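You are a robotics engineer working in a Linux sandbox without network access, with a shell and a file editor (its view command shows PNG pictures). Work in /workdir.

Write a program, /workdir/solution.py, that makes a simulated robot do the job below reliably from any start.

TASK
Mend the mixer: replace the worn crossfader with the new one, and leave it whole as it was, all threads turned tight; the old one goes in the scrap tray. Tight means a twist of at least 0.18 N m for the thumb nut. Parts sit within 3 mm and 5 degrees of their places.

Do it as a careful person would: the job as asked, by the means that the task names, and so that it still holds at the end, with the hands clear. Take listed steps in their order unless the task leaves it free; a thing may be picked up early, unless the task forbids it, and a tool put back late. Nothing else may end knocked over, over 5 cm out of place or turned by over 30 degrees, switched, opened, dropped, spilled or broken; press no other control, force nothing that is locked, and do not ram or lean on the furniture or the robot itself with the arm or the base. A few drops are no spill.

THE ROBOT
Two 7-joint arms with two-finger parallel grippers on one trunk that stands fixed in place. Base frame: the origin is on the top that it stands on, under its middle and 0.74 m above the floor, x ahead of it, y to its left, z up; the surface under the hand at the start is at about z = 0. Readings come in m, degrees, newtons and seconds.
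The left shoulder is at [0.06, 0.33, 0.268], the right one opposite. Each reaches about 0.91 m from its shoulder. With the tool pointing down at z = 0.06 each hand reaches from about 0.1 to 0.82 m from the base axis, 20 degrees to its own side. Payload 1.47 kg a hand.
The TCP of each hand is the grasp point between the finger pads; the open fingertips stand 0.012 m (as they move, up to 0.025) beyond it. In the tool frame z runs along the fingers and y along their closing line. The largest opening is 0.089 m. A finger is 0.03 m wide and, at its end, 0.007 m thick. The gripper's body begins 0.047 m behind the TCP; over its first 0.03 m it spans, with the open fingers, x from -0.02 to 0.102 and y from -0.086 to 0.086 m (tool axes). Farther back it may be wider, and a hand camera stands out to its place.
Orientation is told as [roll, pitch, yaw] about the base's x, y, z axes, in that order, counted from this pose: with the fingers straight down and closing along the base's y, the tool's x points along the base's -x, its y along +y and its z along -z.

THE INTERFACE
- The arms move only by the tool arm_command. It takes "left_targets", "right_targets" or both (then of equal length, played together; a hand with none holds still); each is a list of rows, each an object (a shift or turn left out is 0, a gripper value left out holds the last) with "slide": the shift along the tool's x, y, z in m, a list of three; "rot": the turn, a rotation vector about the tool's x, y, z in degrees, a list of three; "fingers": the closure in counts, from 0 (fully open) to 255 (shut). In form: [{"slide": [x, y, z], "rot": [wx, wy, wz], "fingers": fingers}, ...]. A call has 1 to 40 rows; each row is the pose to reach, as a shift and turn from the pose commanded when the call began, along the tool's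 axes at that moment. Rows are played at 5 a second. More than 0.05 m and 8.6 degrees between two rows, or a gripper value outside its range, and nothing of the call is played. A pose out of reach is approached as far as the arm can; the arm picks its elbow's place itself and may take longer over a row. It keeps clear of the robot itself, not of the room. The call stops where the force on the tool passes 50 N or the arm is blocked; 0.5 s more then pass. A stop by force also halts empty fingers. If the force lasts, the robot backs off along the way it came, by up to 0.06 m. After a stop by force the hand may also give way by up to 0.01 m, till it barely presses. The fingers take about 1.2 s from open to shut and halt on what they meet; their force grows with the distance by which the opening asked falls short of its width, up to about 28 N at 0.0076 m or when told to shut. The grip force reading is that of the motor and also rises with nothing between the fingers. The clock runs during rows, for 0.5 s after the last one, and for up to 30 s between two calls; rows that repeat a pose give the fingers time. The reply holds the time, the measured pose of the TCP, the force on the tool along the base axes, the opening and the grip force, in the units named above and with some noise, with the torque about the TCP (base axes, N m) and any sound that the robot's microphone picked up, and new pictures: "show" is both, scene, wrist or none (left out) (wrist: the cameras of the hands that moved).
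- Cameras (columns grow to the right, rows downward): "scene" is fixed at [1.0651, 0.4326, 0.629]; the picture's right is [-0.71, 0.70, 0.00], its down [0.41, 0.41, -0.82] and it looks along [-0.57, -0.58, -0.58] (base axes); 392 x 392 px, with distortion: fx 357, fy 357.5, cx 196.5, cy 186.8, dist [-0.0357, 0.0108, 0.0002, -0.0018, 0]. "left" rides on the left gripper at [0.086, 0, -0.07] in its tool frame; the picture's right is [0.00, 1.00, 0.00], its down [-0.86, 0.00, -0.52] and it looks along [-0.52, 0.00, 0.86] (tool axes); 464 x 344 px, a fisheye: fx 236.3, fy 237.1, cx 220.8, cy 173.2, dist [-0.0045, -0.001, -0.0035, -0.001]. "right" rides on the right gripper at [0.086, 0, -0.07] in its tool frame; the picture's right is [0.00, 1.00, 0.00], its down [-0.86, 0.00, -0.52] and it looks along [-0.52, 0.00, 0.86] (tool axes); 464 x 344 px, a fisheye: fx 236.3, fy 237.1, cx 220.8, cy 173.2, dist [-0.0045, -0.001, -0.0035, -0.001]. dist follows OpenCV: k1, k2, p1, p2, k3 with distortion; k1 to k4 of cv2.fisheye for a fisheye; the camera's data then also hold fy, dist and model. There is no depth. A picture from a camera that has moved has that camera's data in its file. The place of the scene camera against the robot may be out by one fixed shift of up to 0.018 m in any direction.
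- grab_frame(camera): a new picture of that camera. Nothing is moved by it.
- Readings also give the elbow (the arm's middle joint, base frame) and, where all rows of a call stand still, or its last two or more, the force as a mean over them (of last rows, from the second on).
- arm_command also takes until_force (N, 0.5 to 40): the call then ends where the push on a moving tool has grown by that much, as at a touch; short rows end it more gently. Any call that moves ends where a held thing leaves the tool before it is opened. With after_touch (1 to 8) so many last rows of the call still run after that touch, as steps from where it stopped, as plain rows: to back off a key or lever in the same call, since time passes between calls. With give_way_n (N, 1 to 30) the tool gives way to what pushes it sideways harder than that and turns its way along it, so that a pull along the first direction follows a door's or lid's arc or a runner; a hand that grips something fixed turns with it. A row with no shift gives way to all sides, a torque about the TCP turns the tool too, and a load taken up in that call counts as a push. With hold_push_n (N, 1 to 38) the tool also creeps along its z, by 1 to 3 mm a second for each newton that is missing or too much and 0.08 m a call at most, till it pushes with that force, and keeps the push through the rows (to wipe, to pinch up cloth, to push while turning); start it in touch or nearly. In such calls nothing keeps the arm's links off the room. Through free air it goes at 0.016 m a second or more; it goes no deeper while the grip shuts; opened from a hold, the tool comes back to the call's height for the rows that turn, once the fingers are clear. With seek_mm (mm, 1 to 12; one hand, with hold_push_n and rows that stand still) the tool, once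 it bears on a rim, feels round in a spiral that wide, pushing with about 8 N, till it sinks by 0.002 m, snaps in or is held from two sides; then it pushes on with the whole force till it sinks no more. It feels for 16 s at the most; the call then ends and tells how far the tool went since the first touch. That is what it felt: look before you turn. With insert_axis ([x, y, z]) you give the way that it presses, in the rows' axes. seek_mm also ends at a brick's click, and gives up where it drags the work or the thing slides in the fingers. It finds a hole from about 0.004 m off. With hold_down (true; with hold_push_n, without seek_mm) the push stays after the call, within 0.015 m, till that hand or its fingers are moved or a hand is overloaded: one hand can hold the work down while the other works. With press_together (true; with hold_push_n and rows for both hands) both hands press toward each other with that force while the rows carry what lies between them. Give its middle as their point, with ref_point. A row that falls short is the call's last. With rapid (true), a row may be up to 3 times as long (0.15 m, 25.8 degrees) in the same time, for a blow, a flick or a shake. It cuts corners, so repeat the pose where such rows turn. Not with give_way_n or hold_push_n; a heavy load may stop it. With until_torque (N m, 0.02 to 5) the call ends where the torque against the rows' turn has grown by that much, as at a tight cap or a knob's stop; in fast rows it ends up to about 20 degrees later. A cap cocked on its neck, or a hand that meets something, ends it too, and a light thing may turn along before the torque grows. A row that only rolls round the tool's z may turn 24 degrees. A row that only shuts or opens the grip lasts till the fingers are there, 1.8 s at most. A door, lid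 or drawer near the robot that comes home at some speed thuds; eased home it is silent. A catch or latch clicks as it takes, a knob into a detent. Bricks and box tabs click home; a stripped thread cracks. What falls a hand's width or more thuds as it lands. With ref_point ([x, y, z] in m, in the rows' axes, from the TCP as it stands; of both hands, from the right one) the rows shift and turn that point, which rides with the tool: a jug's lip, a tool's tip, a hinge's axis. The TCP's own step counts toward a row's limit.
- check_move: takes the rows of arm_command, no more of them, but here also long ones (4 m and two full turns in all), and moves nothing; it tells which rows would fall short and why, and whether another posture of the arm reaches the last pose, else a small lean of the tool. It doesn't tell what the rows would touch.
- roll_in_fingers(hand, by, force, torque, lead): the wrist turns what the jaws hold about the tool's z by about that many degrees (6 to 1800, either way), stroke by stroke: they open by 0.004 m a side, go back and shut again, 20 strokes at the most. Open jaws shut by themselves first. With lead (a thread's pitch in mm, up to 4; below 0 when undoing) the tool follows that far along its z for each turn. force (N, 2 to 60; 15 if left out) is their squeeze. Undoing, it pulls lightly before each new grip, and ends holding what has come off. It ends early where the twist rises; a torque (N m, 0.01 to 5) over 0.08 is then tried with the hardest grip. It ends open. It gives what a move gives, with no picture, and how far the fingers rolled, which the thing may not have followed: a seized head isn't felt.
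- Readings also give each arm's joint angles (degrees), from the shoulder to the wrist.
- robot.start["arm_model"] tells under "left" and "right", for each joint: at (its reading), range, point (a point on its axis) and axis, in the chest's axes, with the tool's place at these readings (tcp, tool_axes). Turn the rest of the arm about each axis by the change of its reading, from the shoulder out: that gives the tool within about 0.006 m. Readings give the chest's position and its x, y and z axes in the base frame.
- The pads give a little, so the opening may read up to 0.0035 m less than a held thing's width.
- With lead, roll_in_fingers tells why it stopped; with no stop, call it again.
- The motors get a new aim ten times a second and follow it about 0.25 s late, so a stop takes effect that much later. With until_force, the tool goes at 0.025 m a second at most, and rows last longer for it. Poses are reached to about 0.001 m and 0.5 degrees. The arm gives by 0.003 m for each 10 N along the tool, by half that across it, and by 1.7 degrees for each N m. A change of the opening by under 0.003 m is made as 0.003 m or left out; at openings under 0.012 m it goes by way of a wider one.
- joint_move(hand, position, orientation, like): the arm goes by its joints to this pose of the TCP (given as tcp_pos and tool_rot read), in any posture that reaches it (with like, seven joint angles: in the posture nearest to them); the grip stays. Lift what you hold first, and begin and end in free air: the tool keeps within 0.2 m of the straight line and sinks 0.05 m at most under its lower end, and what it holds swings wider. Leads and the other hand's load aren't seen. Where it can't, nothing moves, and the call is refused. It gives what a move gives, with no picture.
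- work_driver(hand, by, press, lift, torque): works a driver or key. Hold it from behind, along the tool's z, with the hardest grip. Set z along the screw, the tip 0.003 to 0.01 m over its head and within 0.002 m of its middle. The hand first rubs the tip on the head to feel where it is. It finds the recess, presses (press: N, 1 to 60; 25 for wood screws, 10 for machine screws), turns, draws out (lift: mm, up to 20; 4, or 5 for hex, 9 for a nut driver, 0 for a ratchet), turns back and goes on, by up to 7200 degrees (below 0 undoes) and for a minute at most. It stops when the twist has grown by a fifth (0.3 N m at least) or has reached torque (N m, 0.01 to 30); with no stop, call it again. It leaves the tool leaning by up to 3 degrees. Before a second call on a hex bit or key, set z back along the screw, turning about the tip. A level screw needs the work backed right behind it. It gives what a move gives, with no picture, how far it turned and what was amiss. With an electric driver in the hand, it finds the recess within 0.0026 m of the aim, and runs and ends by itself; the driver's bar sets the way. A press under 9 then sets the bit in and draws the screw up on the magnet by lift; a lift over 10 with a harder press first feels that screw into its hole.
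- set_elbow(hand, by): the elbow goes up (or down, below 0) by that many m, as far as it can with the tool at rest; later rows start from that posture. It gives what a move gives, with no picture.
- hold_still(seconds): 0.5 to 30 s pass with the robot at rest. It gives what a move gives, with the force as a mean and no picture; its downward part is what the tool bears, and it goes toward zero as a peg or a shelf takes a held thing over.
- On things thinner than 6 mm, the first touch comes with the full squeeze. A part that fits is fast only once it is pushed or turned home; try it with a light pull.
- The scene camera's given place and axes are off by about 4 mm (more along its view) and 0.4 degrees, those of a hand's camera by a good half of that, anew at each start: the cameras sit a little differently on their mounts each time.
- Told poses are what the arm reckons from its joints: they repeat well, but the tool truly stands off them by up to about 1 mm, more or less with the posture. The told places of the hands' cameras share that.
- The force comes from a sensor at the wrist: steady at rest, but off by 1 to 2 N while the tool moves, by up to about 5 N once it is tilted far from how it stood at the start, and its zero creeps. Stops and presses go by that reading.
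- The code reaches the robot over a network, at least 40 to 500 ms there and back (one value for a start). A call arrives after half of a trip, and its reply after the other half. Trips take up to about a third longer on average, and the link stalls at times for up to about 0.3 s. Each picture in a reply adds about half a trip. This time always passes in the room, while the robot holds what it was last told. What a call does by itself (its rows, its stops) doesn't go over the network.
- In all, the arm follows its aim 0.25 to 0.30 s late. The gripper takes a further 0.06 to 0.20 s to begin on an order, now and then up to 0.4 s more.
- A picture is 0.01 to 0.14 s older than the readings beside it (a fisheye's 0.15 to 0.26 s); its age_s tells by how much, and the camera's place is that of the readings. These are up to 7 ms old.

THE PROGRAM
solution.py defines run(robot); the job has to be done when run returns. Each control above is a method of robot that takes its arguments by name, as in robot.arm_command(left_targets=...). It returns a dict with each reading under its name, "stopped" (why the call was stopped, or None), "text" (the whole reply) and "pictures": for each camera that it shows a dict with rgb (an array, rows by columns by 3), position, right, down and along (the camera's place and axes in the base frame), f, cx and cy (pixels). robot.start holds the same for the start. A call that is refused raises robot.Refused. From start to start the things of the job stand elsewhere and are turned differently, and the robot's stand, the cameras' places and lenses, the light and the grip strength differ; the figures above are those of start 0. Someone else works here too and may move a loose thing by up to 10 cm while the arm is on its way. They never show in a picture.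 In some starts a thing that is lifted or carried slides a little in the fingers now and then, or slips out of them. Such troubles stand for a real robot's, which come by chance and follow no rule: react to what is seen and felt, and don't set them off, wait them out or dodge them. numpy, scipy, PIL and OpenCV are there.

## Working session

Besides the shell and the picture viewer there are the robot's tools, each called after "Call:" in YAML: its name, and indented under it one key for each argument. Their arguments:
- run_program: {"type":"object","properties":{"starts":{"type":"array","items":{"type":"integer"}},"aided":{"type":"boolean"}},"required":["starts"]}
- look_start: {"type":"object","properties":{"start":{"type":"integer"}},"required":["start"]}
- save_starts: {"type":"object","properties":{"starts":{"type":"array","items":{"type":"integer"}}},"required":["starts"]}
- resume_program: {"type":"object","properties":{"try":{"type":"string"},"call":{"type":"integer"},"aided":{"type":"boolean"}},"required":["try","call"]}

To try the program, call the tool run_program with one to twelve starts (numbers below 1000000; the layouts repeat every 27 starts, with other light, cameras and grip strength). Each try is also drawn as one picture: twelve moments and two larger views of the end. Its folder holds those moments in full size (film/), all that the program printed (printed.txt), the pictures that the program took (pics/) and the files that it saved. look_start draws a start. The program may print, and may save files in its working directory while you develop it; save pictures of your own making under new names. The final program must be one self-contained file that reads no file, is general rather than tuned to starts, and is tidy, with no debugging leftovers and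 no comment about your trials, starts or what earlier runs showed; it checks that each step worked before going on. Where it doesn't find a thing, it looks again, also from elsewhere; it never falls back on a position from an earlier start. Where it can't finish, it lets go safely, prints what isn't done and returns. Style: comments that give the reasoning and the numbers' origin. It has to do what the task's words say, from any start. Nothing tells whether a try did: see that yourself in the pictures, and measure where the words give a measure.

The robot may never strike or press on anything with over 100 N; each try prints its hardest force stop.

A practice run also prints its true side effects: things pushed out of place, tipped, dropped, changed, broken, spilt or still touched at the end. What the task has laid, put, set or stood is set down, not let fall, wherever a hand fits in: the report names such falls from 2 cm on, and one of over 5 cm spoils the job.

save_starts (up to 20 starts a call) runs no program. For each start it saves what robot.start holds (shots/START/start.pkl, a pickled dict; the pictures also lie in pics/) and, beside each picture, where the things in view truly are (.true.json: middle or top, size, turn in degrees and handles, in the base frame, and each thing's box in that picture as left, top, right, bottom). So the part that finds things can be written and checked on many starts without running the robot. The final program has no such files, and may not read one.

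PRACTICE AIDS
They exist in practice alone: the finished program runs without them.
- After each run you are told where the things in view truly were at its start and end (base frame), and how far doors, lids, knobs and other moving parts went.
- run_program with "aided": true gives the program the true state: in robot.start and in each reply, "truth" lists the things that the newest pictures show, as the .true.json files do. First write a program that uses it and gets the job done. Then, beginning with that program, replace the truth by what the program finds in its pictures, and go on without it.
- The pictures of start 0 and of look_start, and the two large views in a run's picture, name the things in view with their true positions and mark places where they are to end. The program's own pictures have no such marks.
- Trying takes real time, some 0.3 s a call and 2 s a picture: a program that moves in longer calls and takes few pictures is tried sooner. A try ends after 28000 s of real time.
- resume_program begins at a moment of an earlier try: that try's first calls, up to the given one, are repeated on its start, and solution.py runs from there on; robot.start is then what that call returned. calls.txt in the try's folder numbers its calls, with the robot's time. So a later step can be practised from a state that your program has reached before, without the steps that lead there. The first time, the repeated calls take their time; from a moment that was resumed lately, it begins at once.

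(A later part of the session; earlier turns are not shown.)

Call:
run_program:
  starts: [1,3,9,11,19,23,25,17]
  aided: true

```text
start 1: the program ran to its end; ended at 4 s after 3 calls; force stops 0; side effects: none; picture: runs/011_start1/film.png
truly, at the start (base frame, m): scratch mixer middle [0.601, 0.231, 0.045], turned 136.0 degrees; fader plate middle [0.644, 0.275, 0.085], turned 136.0 degrees; new crossfader middle [0.629, -0.334, 0.009], turned -121.0 degrees; thumb nut middle [0.72, 0.244, 0.082], turned 136.0 degrees; thumb nut middle [0.611, 0.35, 0.082], turned 136.0 degrees; channel fader cap middle [0.652, 0.217, 0.086], turned 136.0 degrees; channel fader cap middle [0.586, 0.281, 0.086], turned 136.0 degrees; crossfader cap middle [0.664, 0.295, 0.086], turned 136.0 degrees; scrap top [0.569, -0.14, 0.004], turned 41.0 degrees; leaflet middle [0.274, 0.012, 0.133], turned 88.0 degrees; scrap tray middle [0.569, -0.14, 0.015], turned 41.0 degrees
truly, at the end (base frame, m): scratch mixer middle [0.601, 0.231, 0.045], turned 136.0 degrees; fader plate middle [0.644, 0.275, 0.085], turned 136.0 degrees; new crossfader middle [0.629, -0.334, 0.009], turned -121.0 degrees; thumb nut middle [0.72, 0.244, 0.082], turned 136.0 degrees; thumb nut middle [0.611, 0.35, 0.082], turned 136.0 degrees; channel fader cap middle [0.652, 0.217, 0.086], turned 136.0 degrees; channel fader cap middle [0.586, 0.281, 0.086], turned 136.0 degrees; crossfader cap middle [0.664, 0.295, 0.086], turned 136.0 degrees; scrap top [0.569, -0.14, 0.004], turned 41.0 degrees; leaflet middle [0.274, 0.012, 0.133], turned 88.0 degrees; scrap tray middle [0.569, -0.14, 0.015], turned 41.0 degrees
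 22), OPEN)
                ~~~~~~~~^^^^^
  File "solution.py", line 914, in use
    self.retire(self.other(arm))
    ~~~~~~~~~~~^^^^^^^^^^^^^^^^^
  File "solution.py", line 907, in retire
    raise Trouble(f'the {arm.side} hand cannot draw back')
<run_path>.Trouble: the right hand cannot draw back

start 3: the program ran to its end; ended at 2 s after 2 calls; force stops 0; side effects: none; picture: runs/011_start3/film.png
truly, at the start (base frame, m): scratch mixer middle [0.549, 0.025, 0.045], turned 112.0 degrees; fader plate middle [0.607, 0.049, 0.085], turned 112.0 degrees; new crossfader middle [0.799, -0.005, 0.009], turned -168.0 degrees; thumb nut middle [0.663, -0.01, 0.082], turned 112.0 degrees; thumb nut middle [0.606, 0.13, 0.082], turned 112.0 degrees; channel fader cap middle [0.591, -0.008, 0.086], turned 112.0 degrees; channel fader cap middle [0.556, 0.077, 0.086], turned 112.0 degrees; crossfader cap middle [0.633, 0.059, 0.086], turned 112.0 degrees; scrap top [0.55, -0.21, 0.004], turned 90.0 degrees; leaflet middle [0.262, 0.063, 0.133], turned 89.0 degrees; scrap tray middle [0.55, -0.21, 0.015], turned 90.0 degrees
truly, at the end (base frame, m): scratch mixer middle [0.549, 0.025, 0.045], turned 112.0 degrees; fader plate middle [0.607, 0.049, 0.085], turned 112.0 degrees; new crossfader middle [0.799, -0.005, 0.009], turned -168.0 degrees; thumb nut middle [0.663, -0.01, 0.082], turned 112.0 degrees; thumb nut middle [0.606, 0.13, 0.082], turned 112.0 degrees; channel fader cap middle [0.591, -0.008, 0.086], turned 112.0 degrees; channel fader cap middle [0.556, 0.077, 0.086], turned 112.0 degrees; crossfader cap middle [0.633, 0.059, 0.086], turned 112.0 degrees; scrap top [0.55, -0.21, 0.004], turned 90.0 degrees; leaflet middle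 [0.262, 0.063, 0.133], turned 89.0 degrees; scrap tray middle [0.55, -0.21, 0.015], turned 90.0 degrees
 22), OPEN)
                ~~~~~~~~^^^^^
  File "solution.py", line 914, in use
    self.retire(self.other(arm))
    ~~~~~~~~~~~^^^^^^^^^^^^^^^^^
  File "solution.py", line 907, in retire
    raise Trouble(f'the {arm.side} hand cannot draw back')
<run_path>.Trouble: the right hand cannot draw back

start 9: the program ran to its end; ended at 3 s after 3 calls; force stops 0; side effects: none; picture: runs/011_start9/film.png
truly, at the start (base frame, m): scratch mixer middle [0.648, 0.122, 0.045], turned 87.0 degrees; fader plate middle [0.71, 0.119, 0.085], turned 87.0 degrees; new crossfader middle [0.712, -0.044, 0.009], turned 147.0 degrees; thumb nut middle [0.736, 0.042, 0.082], turned 87.0 degrees; thumb nut middle [0.744, 0.193, 0.082], turned 87.0 degrees; channel fader cap middle [0.672, 0.075, 0.086], turned 87.0 degrees; channel fader cap middle [0.676, 0.167, 0.086], turned 87.0 degrees; crossfader cap middle [0.738, 0.118, 0.086], turned 87.0 degrees; scrap top [0.586, -0.167, 0.004], turned 84.0 degrees; leaflet middle [0.273, 0.018, 0.133], turned 90.0 degrees; scrap tray middle [0.586, -0.167, 0.015], turned 84.0 degrees; packing block middle [0.7, -0.19, 0.007], turned 90.0 degrees
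truly, at the end (base frame, m): scratch mixer middle [0.648, 0.122, 0.045], turned 87.0 degrees; fader plate middle [0.71, 0.119, 0.085], turned 87.0 degrees; new crossfader middle [0.712, -0.044, 0.009], turned 147.0 degrees; thumb nut middle [0.736, 0.042, 0.082], turned 87.0 degrees; thumb nut middle [0.744, 0.193, 0.082], turned 87.0 degrees; channel fader cap middle [0.672, 0.075, 0.086], turned 87.0 degrees; channel fader cap middle [0.676, 0.167, 0.086], turned 87.0 degrees; crossfader cap middle [0.738, 0.118, 0.086], turned 87.0 degrees; scrap top [0.586, -0.167, 0.004], turned 84.0 degrees; leaflet middle [0.273, 0.018, 0.133], turned 90.0 degrees; scrap tray middle [0.586, -0.167, 0.015], turned 84.0 degrees
 22), OPEN)
                ~~~~~~~~^^^^^
  File "solution.py", line 914, in use
    self.retire(self.other(arm))
    ~~~~~~~~~~~^^^^^^^^^^^^^^^^^
  File "solution.py", line 907, in retire
    raise Trouble(f'the {arm.side} hand cannot draw back')
<run_path>.Trouble: the right hand cannot draw back

start 11: the program ran to its end; ended at 3 s after 2 calls; force stops 0; side effects: none; picture: runs/011_start11/film.png
truly, at the start (base frame, m): scratch mixer middle [0.609, 0.136, 0.045], turned 57.0 degrees; fader plate middle [0.661, 0.103, 0.085], turned 57.0 degrees; new crossfader middle [0.724, -0.145, 0.013], turned -114.0 degrees; thumb nut middle [0.646, 0.023, 0.082], turned 57.0 degrees; thumb nut middle [0.728, 0.151, 0.082], turned 57.0 degrees; channel fader cap middle [0.606, 0.083, 0.086], turned 57.0 degrees; channel fader cap middle [0.656, 0.161, 0.086], turned 57.0 degrees; crossfader cap middle [0.685, 0.088, 0.086], turned 57.0 degrees; scrap top [0.55, -0.21, 0.004], turned 90.0 degrees; leaflet middle [0.295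, -0.074, 0.133], turned 84.0 degrees; scrap tray middle [0.55, -0.21, 0.015], turned 90.0 degrees; packing block middle [0.695, -0.105, 0.007], turned 77.0 degrees
truly, at the end (base frame, m): scratch mixer middle [0.609, 0.136, 0.045], turned 57.0 degrees; fader plate middle [0.661, 0.103, 0.085], turned 57.0 degrees; new crossfader middle [0.724, -0.145, 0.013], turned -114.0 degrees; thumb nut middle [0.646, 0.023, 0.082], turned 57.0 degrees; thumb nut middle [0.728, 0.151, 0.082], turned 57.0 degrees; channel fader cap middle [0.606, 0.083, 0.086], turned 57.0 degrees; channel fader cap middle [0.656, 0.161, 0.086], turned 57.0 degrees; crossfader cap middle [0.685, 0.088, 0.086], turned 57.0 degrees; scrap top [0.55, -0.21, 0.004], turned 90.0 degrees; leaflet middle [0.295, -0.074, 0.133], turned 84.0 degrees; scrap tray middle [0.55, -0.21, 0.015], turned 90.0 degrees
 22), OPEN)
                ~~~~~~~~^^^^^
  File "solution.py", line 914, in use
    self.retire(self.other(arm))
    ~~~~~~~~~~~^^^^^^^^^^^^^^^^^
  File "solution.py", line 907, in retire
    raise Trouble(f'the {arm.side} hand cannot draw back')
<run_path>.Trouble: the right hand cannot draw back

start 19: the program ran to its end; ended at 2 s after 2 calls; force stops 0; side effects: none; picture: runs/011_start19/film.png
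truly, at the start (base frame, m): scratch mixer middle [0.617, -0.023, 0.045], turned 134.0 degrees; fader plate middle [0.661, 0.021, 0.085], turned 134.0 degrees; new crossfader middle [0.715, -0.402, 0.009], turned -16.0 degrees; thumb nut middle [0.736, -0.013, 0.082], turned 134.0 degrees; thumb nut middle [0.63, 0.096, 0.082], turned 134.0 degrees; channel fader cap middle [0.668, -0.037, 0.086], turned 134.0 degrees; channel fader cap middle [0.604, 0.029, 0.086], turned 134.0 degrees; crossfader cap middle [0.681, 0.04, 0.086], turned 134.0 degrees; scrap top [0.55, -0.31, 0.004], turned 90.0 degrees; leaflet middle [0.284, -0.006, 0.133], turned 88.0 degrees; scrap tray middle [0.55, -0.31, 0.015], turned 90.0 degrees
truly, at the end (base frame, m): scratch mixer middle [0.617, -0.023, 0.045], turned 134.0 degrees; fader plate middle [0.661, 0.021, 0.085], turned 134.0 degrees; new crossfader middle [0.715, -0.402, 0.009], turned -16.0 degrees; thumb nut middle [0.736, -0.013, 0.082], turned 134.0 degrees; thumb nut middle [0.63, 0.096, 0.082], turned 134.0 degrees; channel fader cap middle [0.668, -0.037, 0.086], turned 134.0 degrees; channel fader cap middle [0.604, 0.029, 0.086], turned 134.0 degrees; crossfader cap middle [0.681, 0.04, 0.086], turned 134.0 degrees; scrap top [0.55, -0.31, 0.004], turned 90.0 degrees; leaflet middle [0.284, -0.006, 0.133], turned 88.0 degrees; scrap tray middle [0.55, -0.31, 0.015], turned 90.0 degrees
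 22), OPEN)
                ~~~~~~~~^^^^^
  File "solution.py", line 914, in use
    self.retire(self.other(arm))
    ~~~~~~~~~~~^^^^^^^^^^^^^^^^^
  File "solution.py", line 907, in retire
    raise Trouble(f'the {arm.side} hand cannot draw back')
<run_path>.Trouble: the right hand cannot draw back

start 23: the program ran to its end; ended at 3 s after 3 calls; force stops 0; side effects: none; picture: runs/011_start23/film.png
truly, at the start (base frame, m): scratch mixer middle [0.58, 0.197, 0.045], turned 121.0 degrees; fader plate middle [0.633, 0.229, 0.085], turned 121.0 degrees; new crossfader middle [0.768, -0.192, 0.009], turned -14.0 degrees; thumb nut middle [0.698, 0.179, 0.082], turned 121.0 degrees; thumb nut middle [0.62, 0.309, 0.082], turned 121.0 degrees; channel fader cap middle [0.626, 0.171, 0.086], turned 121.0 degrees; channel fader cap middle [0.579, 0.25, 0.086], turned 121.0 degrees; crossfader cap middle [0.658, 0.243, 0.086], turned 121.0 degrees; scrap top [0.55, -0.11, 0.004], turned 90.0 degrees; leaflet middle [0.266, 0.253, 0.133], turned 92.0 degrees; scrap tray middle [0.55, -0.11, 0.015], turned 90.0 degrees
truly, at the end (base frame, m): scratch mixer middle [0.58, 0.197, 0.045], turned 121.0 degrees; fader plate middle [0.633, 0.229, 0.085], turned 121.0 degrees; new crossfader middle [0.768, -0.192, 0.009], turned -14.0 degrees; thumb nut middle [0.698, 0.179, 0.082], turned 121.0 degrees; thumb nut middle [0.62, 0.309, 0.082], turned 121.0 degrees; channel fader cap middle [0.626, 0.171, 0.086], turned 121.0 degrees; channel fader cap middle [0.579, 0.25, 0.086], turned 121.0 degrees; crossfader cap middle [0.658, 0.243, 0.086], turned 121.0 degrees; scrap top [0.55, -0.11, 0.004], turned 90.0 degrees; leaflet middle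 [0.266, 0.253, 0.133], turned 92.0 degrees; scrap tray middle [0.55, -0.11, 0.015], turned 90.0 degrees
 22), OPEN)
                ~~~~~~~~^^^^^
  File "solution.py", line 914, in use
    self.retire(self.other(arm))
    ~~~~~~~~~~~^^^^^^^^^^^^^^^^^
  File "solution.py", line 907, in retire
    raise Trouble(f'the {arm.side} hand cannot draw back')
<run_path>.Trouble: the right hand cannot draw back

start 25: the program ran to its end; ended at 4 s after 3 calls; force stops 0; side effects: none; picture: runs/011_start25/film.png
truly, at the start (base frame, m): scratch mixer middle [0.231, -0.105, 0.045], turned -97.0 degrees; fader plate middle [0.169, -0.098, 0.085], turned -97.0 degrees; new crossfader middle [0.123, 0.211, 0.009], turned 34.0 degrees; thumb nut middle [0.149, -0.018, 0.082], turned -97.0 degrees; thumb nut middle [0.13, -0.169, 0.082], turned -97.0 degrees; channel fader cap middle [0.211, -0.056, 0.086], turned -97.0 degrees; channel fader cap middle [0.199, -0.148, 0.086], turned -97.0 degrees; crossfader cap middle [0.141, -0.094, 0.086], turned -97.0 degrees; worn crossfader middle [0.141, -0.094, 0.063], turned -97.0 degrees; scrap top [0.25, 0.11, 0.004], turned -90.0 degrees; leaflet middle [0.515, -0.169, 0.133], turned -91.0 degrees; scrap tray middle [0.25, 0.11, 0.015], turned -90.0 degrees; packing block middle [0.1, 0.09, 0.007], turned -90.0 degrees
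truly, at the end (base frame, m): scratch mixer middle [0.231, -0.105, 0.045], turned -97.0 degrees; fader plate middle [0.169, -0.098, 0.085], turned -97.0 degrees; new crossfader middle [0.123, 0.211, 0.009], turned 34.0 degrees; thumb nut middle [0.149, -0.018, 0.082], turned -97.0 degrees; thumb nut middle [0.13, -0.169, 0.082], turned -97.0 degrees; channel fader cap middle [0.211, -0.056, 0.086], turned -97.0 degrees; channel fader cap middle [0.199, -0.148, 0.086], turned -97.0 degrees; crossfader cap middle [0.141, -0.094, 0.086], turned -97.0 degrees; worn crossfader middle [0.141, -0.094, 0.063], turned -97.0 degrees; scrap top [0.25, 0.11, 0.004], turned -90.0 degrees; leaflet middle [0.515, -0.169, 0.133], turned -91.0 degrees; scrap tray middle [0.25, 0.11, 0.015], turned -90.0 degrees; packing block middle [0.1, 0.09, 0.007], turned -90.0 degrees
 22), OPEN)
                ~~~~~~~~^^^^^
  File "solution.py", line 914, in use
    self.retire(self.other(arm))
    ~~~~~~~~~~~^^^^^^^^^^^^^^^^^
  File "solution.py", line 907, in retire
    raise Trouble(f'the {arm.side} hand cannot draw back')
<run_path>.Trouble: the right hand cannot draw back

start 17: the program ran to its end; ended at 4 s after 3 calls; force stops 0; side effects: none; picture: runs/011_start17/film.png
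truly, at the start (base frame, m): scratch mixer middle [0.616, 0.195, 0.045], turned 133.0 degrees; fader plate middle [0.661, 0.236, 0.085], turned 133.0 degrees; thumb nut middle [0.735, 0.201, 0.082], turned 133.0 degrees; thumb nut middle [0.632, 0.313, 0.082], turned 133.0 degrees; channel fader cap middle [0.666, 0.178, 0.086], turned 133.0 degrees; channel fader cap middle [0.604, 0.246, 0.086], turned 133.0 degrees; crossfader cap middle [0.682, 0.255, 0.086], turned 133.0 degrees; worn crossfader middle [0.682, 0.255, 0.063], turned 133.0 degrees; scrap top [0.55, -0.11, 0.004], turned 90.0 degrees; leaflet middle [0.63, -0.144, 0.115], turned -59.0 degrees; scrap tray middle [0.55, -0.11, 0.015], turned 90.0 degrees
truly, at the end (base frame, m): scratch mixer middle [0.616, 0.195, 0.045], turned 133.0 degrees; fader plate middle [0.661, 0.236, 0.085], turned 133.0 degrees; thumb nut middle [0.735, 0.201, 0.082], turned 133.0 degrees; thumb nut middle [0.632, 0.313, 0.082], turned 133.0 degrees; channel fader cap middle [0.666, 0.178, 0.086], turned 133.0 degrees; channel fader cap middle [0.604, 0.246, 0.086], turned 133.0 degrees; crossfader cap middle [0.682, 0.255, 0.086], turned 133.0 degrees; worn crossfader middle [0.682, 0.255, 0.063], turned 133.0 degrees; scrap top [0.55, -0.11, 0.004], turned 90.0 degrees; leaflet middle [0.63, -0.144, 0.115], turned -59.0 degrees; scrap tray middle [0.55, -0.11, 0.015], turned 90.0 degrees
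 22), OPEN)
                ~~~~~~~~^^^^^
  File "solution.py", line 914, in use
    self.retire(self.other(arm))
    ~~~~~~~~~~~^^^^^^^^^^^^^^^^^
  File "solution.py", line 907, in retire
    raise Trouble(f'the {arm.side} hand cannot draw back')
<run_path>.Trouble: the right hand cannot draw back
```

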